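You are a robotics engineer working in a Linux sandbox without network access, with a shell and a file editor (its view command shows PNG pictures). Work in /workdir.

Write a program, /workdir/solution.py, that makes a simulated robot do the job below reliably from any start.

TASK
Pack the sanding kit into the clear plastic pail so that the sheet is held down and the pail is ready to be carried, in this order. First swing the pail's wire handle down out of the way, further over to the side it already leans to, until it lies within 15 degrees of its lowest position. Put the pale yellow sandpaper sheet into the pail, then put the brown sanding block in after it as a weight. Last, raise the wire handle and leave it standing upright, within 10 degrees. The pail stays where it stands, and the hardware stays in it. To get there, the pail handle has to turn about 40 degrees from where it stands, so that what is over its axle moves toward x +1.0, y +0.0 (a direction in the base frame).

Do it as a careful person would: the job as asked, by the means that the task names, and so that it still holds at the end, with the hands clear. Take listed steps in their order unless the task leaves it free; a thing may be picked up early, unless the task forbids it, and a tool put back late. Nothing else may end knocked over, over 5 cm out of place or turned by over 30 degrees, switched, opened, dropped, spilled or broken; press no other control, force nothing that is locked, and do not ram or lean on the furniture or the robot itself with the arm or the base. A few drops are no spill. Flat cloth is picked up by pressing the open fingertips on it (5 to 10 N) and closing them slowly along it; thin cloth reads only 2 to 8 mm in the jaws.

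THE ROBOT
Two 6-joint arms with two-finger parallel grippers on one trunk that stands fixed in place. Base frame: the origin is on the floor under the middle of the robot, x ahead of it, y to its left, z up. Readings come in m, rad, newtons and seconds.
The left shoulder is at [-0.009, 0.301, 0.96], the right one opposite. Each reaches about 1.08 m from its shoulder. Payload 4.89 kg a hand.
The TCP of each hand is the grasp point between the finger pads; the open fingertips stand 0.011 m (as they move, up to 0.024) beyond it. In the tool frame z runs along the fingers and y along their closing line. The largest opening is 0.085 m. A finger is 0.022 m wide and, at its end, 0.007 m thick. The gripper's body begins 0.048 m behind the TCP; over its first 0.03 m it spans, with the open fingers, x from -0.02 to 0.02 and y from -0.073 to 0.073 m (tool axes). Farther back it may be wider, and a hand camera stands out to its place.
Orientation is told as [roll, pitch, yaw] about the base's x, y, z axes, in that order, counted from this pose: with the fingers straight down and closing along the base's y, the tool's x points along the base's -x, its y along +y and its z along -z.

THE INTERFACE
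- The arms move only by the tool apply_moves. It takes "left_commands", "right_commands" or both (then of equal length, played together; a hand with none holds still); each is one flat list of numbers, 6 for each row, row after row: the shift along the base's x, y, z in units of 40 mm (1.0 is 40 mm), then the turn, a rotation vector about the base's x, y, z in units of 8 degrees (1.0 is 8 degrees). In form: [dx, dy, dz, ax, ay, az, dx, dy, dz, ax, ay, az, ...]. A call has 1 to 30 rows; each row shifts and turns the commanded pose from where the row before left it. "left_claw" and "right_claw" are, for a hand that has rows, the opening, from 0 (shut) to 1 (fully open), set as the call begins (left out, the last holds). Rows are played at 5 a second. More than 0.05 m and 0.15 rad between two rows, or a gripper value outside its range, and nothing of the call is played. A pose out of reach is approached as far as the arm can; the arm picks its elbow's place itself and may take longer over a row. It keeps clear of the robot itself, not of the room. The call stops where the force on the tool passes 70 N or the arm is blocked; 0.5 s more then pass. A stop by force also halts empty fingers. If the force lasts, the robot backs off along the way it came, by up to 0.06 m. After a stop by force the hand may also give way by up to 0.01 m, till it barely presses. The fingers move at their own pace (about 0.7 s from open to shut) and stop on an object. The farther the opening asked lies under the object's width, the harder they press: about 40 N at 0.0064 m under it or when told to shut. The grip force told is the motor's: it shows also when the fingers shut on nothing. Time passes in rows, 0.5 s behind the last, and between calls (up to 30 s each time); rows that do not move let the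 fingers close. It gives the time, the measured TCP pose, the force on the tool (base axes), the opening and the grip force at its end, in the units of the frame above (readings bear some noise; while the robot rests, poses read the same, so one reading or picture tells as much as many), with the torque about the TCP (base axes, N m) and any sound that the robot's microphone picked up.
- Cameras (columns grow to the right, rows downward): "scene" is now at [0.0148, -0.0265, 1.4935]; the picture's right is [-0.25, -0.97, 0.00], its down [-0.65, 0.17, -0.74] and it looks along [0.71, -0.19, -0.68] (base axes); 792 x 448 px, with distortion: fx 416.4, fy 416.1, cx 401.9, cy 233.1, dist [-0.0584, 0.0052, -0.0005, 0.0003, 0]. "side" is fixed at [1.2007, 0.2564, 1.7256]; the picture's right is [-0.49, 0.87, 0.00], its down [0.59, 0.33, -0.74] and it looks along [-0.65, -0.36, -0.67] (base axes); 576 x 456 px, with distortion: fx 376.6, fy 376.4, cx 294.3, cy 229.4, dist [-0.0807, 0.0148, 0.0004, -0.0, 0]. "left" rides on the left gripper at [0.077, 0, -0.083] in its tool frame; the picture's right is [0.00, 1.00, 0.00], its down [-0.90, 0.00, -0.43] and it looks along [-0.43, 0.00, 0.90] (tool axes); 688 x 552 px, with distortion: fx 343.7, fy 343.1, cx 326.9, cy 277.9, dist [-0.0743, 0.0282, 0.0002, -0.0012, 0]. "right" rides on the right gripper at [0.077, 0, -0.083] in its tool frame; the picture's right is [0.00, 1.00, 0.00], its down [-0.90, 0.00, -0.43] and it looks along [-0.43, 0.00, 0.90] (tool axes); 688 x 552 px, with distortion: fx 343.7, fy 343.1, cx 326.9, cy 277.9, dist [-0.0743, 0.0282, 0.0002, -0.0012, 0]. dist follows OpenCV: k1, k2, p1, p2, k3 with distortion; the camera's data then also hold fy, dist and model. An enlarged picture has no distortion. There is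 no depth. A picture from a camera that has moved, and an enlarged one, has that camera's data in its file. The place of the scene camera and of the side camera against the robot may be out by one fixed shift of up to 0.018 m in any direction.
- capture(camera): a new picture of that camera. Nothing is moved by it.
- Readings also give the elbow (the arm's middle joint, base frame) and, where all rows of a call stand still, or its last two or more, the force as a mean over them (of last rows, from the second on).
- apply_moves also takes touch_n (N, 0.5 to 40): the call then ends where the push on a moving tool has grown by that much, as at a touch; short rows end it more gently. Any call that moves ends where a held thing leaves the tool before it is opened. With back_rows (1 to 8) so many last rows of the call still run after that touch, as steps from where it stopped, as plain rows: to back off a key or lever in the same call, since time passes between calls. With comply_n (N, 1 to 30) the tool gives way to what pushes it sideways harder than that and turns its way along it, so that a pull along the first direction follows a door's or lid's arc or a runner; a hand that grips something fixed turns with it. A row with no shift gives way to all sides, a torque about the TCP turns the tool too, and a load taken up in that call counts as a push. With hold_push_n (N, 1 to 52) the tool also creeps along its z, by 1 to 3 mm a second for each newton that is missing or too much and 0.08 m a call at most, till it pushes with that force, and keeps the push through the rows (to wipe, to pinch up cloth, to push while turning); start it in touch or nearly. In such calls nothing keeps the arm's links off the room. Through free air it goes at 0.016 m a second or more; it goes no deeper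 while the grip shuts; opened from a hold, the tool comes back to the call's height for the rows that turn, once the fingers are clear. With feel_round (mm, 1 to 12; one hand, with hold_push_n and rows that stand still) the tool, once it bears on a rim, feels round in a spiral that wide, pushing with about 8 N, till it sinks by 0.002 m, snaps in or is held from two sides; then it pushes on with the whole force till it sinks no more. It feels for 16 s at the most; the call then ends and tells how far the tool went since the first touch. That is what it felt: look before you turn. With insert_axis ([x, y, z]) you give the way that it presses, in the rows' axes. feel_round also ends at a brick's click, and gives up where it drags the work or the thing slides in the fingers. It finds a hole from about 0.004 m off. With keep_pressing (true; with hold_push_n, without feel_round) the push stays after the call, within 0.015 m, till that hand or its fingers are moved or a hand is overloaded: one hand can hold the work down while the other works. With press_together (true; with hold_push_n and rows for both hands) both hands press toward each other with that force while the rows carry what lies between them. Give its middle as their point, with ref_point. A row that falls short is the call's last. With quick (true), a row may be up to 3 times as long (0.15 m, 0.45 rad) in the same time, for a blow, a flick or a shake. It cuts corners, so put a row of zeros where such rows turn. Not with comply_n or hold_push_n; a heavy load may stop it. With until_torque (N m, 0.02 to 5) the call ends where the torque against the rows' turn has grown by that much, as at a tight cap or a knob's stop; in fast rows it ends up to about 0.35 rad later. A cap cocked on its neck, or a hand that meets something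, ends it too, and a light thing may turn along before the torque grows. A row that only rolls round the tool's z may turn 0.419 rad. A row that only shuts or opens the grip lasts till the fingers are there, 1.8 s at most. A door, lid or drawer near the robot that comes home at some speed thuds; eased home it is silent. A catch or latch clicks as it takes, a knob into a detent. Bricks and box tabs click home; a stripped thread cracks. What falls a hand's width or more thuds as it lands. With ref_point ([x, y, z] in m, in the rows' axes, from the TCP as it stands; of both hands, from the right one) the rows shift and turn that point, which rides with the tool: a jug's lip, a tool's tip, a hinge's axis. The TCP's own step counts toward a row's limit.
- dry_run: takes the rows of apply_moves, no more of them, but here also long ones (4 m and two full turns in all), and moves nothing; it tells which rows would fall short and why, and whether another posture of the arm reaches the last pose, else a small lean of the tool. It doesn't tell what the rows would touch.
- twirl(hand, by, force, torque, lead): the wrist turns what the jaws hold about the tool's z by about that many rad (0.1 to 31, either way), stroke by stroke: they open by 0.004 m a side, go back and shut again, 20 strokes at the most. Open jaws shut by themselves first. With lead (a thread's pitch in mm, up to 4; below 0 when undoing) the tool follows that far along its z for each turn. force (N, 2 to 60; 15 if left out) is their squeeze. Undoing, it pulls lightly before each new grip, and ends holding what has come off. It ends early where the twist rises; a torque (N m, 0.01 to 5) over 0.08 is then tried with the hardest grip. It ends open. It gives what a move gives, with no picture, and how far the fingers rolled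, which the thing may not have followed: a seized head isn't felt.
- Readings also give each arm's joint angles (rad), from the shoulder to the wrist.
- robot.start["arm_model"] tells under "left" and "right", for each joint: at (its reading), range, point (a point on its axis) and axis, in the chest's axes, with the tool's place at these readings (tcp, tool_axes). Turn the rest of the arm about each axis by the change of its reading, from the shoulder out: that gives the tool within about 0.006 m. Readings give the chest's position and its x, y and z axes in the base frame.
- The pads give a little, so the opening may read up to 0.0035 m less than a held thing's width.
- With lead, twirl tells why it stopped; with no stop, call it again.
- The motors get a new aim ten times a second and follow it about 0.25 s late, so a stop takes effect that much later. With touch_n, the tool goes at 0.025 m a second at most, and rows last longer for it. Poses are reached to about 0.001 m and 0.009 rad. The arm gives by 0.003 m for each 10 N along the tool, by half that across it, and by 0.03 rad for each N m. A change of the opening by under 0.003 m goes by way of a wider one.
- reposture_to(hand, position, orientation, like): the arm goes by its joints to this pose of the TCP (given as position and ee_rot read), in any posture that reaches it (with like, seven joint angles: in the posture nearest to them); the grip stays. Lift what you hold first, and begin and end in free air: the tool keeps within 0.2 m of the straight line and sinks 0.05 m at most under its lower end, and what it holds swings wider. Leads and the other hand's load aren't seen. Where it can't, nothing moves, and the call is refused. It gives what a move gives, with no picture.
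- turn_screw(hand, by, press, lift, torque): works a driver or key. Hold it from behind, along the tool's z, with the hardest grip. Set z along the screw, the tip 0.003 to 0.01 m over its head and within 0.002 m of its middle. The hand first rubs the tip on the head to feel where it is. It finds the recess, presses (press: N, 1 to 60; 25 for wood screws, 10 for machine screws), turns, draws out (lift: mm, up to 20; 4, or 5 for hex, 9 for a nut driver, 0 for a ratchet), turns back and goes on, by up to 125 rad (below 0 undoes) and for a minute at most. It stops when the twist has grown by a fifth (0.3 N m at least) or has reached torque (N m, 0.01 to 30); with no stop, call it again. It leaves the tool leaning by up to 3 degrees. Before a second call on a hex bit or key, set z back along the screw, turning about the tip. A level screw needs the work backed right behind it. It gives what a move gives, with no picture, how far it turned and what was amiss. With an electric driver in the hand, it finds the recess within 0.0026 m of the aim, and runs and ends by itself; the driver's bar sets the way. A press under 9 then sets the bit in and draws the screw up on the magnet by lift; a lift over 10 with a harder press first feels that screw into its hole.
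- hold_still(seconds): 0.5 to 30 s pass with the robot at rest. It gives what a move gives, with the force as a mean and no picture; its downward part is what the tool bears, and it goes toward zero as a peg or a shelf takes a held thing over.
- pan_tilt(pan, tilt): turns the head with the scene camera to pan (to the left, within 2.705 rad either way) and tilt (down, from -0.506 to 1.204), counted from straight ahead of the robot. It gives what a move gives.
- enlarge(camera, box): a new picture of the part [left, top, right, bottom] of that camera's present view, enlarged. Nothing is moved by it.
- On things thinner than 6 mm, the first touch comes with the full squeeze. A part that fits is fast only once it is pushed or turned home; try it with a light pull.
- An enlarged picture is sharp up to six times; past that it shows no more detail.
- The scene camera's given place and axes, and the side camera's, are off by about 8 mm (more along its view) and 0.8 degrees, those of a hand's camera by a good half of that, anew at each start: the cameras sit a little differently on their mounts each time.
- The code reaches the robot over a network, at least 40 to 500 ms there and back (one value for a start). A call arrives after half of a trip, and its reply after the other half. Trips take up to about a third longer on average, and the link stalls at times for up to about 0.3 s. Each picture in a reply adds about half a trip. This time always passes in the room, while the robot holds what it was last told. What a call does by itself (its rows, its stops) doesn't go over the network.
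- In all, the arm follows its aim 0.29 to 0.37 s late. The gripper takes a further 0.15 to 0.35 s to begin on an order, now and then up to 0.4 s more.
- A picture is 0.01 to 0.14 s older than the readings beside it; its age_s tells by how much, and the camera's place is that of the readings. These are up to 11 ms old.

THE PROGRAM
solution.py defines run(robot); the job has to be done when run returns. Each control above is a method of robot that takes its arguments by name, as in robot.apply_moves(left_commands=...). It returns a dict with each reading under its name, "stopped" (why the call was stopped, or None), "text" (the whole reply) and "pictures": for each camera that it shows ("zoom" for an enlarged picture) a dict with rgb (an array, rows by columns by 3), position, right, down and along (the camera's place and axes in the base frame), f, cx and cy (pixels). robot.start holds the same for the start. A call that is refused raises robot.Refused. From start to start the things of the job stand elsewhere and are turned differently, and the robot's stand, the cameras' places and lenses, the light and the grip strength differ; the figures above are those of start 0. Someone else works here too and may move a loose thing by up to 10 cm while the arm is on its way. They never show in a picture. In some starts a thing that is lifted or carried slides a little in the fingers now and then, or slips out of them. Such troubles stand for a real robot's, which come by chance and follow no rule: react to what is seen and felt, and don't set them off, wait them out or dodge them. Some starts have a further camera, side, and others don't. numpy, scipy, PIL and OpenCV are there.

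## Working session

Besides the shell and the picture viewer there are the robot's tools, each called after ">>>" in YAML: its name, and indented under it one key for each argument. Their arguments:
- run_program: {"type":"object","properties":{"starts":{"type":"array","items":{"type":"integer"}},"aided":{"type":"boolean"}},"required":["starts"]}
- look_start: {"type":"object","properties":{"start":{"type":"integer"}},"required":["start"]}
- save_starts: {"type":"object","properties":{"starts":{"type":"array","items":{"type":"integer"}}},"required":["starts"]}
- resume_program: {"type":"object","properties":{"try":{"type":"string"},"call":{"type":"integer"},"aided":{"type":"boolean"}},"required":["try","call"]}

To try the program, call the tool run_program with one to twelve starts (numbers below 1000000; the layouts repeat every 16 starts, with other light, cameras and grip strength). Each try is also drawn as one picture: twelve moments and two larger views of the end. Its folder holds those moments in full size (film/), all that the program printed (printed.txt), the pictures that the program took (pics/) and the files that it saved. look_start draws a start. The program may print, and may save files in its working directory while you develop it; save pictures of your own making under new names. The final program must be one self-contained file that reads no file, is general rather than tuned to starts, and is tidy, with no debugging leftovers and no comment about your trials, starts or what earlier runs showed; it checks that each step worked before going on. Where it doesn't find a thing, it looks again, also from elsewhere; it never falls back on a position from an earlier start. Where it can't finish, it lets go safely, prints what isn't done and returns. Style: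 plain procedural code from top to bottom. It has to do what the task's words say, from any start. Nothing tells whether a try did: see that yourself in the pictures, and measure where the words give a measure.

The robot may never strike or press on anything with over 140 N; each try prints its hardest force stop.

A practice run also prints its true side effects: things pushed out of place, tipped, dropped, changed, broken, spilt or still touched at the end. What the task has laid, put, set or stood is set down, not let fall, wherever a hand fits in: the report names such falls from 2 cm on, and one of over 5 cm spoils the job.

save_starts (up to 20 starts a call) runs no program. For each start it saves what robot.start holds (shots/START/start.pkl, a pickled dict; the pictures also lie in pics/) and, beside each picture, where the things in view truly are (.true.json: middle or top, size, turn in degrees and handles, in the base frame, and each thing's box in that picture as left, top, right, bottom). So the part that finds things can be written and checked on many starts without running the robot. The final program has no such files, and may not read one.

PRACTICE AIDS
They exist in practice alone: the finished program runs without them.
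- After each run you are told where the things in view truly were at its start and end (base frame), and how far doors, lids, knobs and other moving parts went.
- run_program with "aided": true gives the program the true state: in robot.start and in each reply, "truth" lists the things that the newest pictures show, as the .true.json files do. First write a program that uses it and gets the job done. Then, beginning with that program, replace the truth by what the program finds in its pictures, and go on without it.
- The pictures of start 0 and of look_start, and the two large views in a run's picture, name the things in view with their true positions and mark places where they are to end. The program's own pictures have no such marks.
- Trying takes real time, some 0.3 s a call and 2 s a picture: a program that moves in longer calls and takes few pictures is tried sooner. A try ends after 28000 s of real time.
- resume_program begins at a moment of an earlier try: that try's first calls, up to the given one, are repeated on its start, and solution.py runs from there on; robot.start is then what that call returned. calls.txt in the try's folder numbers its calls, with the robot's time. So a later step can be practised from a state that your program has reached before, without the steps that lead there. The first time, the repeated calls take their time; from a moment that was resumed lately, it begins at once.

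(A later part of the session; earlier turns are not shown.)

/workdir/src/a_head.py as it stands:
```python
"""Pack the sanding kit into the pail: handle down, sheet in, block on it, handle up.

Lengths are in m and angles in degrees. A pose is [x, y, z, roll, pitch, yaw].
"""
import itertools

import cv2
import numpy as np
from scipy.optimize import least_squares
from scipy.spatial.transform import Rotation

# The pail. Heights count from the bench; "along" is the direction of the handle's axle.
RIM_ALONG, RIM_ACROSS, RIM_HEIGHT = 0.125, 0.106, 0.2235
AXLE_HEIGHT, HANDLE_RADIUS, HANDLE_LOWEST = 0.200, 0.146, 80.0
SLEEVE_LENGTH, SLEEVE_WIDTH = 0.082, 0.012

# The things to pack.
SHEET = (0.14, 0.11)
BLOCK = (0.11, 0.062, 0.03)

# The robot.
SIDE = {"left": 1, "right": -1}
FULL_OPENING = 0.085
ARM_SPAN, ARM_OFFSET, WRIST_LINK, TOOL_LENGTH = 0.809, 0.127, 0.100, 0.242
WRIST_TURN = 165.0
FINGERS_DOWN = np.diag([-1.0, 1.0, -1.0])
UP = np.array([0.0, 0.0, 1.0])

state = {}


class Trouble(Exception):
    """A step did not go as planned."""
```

View /workdir/m.png

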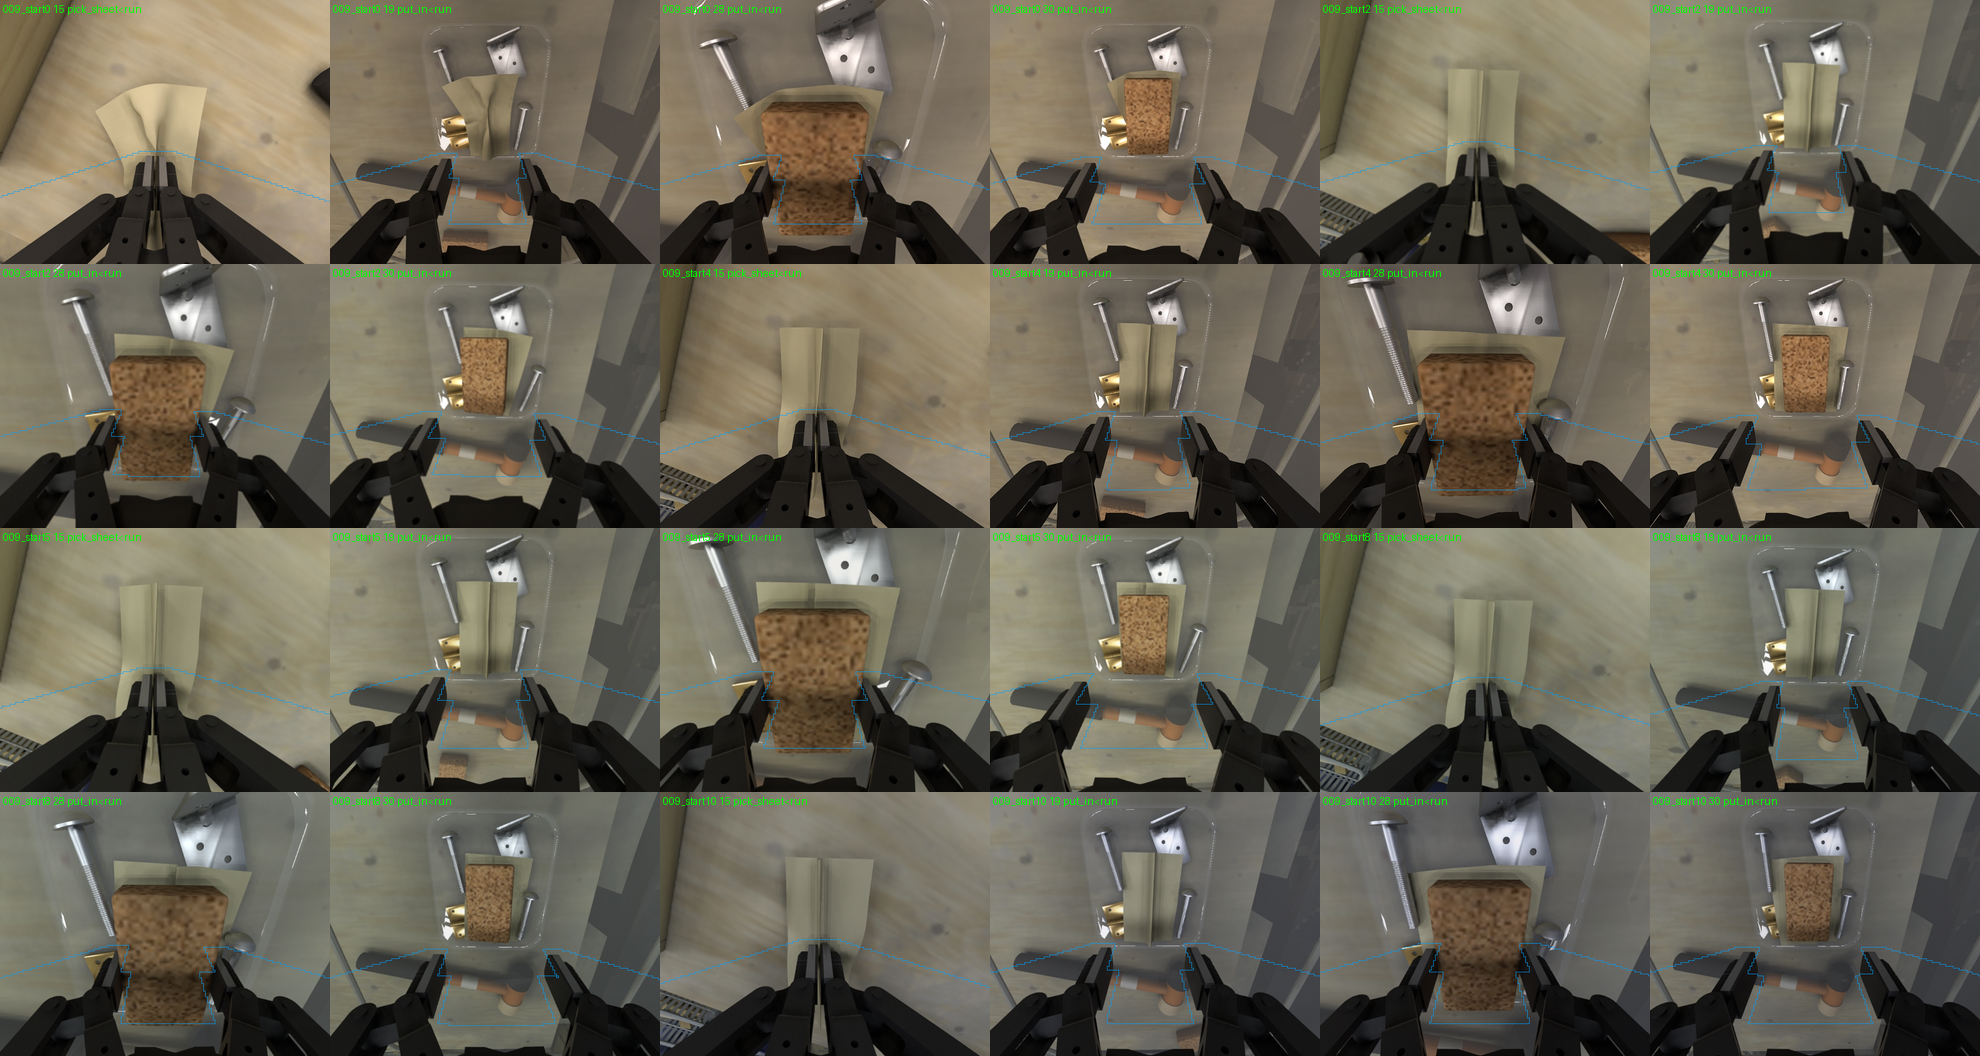

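```bash
cd /workdir && cat > dev/data.py <<'EOF'
import sys,glob,pickle,numpy as np,cv2,os
G={}
def build(*extra):
    src=''.join(open('/workdir/'+f).read() for f in ('src/a_head.py','src/b_motion.py','src/c_camera.py')+extra)
    open('/tmp/built.py','w').write(src)
    exec(compile(src,'/tmp/built.py','exec'),G); return G
def load(run):
    L=[pickle.load(open(f,'rb')) for f in sorted(glob.glob(f'/workdir/runs/{run}/look_*.pkl'))]
    mount={}
    for d in L:
        if np.any(d['mount']): mount[d['hand']]=d['mount']; bench=d['bench']
    for d in L:
        if not np.any(d['mount']): d['pic']=G['remounted'](d['pic'],mount[d['hand']])
        d['bench']=bench
    G['state']['bench']=bench
    return L
RUNS=['008_start1','008_start3']+['009_start%d'%i for i in (0,2,4,5,8,10)]
def tile(ims,cols,out='/workdir/m.png'):
    ims=[np.dstack([i]*3) if i.ndim==2 else i for i in ims]
    H=max(i.shape[0] for i in ims); W=max(i.shape[1] for i in ims)
    m=np.zeros((H*((len(ims)+cols-1)//cols),W*cols,3),np.uint8)
    for k,i in enumerate(ims): m[H*(k//cols):H*(k//cols)+i.shape[0],W*(k%cols):W*(k%cols)+i.shape[1]]=np.clip(i,0,255)
    cv2.imwrite(out,m[...,::-1])
EOF
cat > dev/t1.py <<'EOF'
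import sys; sys.path.insert(0,'dev')
from data import *
g=build()
ims=[]
for run,ns in (('008_start1',(8,13)),('009_start0',(8,15)),('009_start2',(13,19)),('009_start5',(2,15)),('009_start10',(13,19))):
    L=load(run)
    for n in ns:
        p=L[n]['pic']; rgb=cv2.GaussianBlur(p['rgb'].astype(np.float32),(0,0),2.5); l=np.log(rgb+4)
        gr=l[...,1]-l[...,0]; gb=l[...,1]-l[...,2]
        ok=(p['free']>0)&(rgb[...,1]>70)
        f=lambda a,s:cv2.resize(128+(a-np.median(a[ok]))*s,(330,265),interpolation=cv2.INTER_AREA)
        ims+=[cv2.resize(p['rgb'],(330,265),interpolation=cv2.INTER_AREA),f(gb+1.5*gr,1200),f(gb+3*gr,1000)]
tile(ims,6)
EOF
python dev/t1.py
```

```text
(no output)
```

View /workdir/m.png

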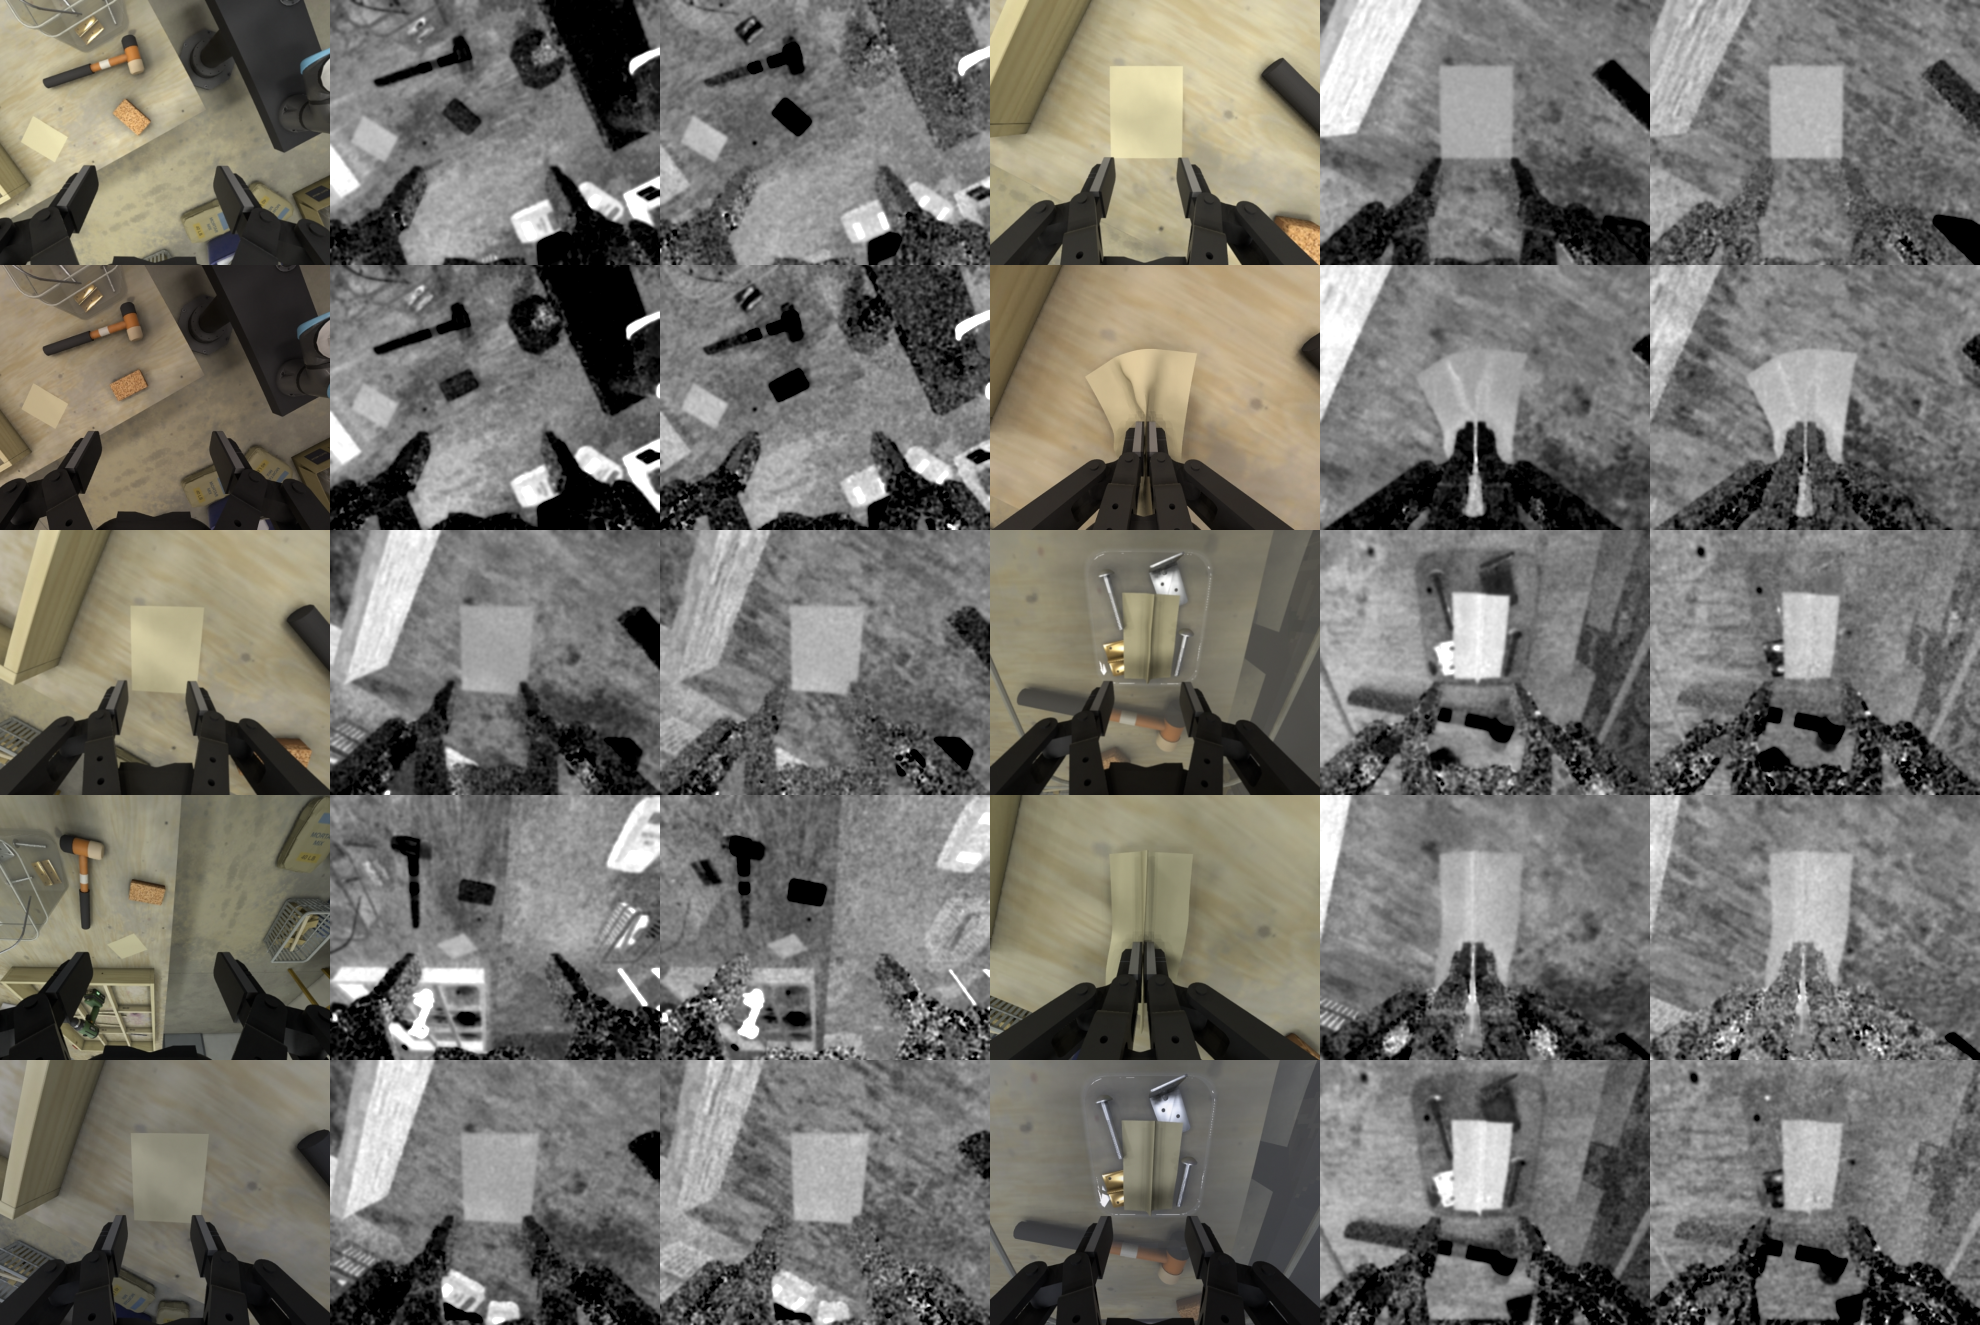

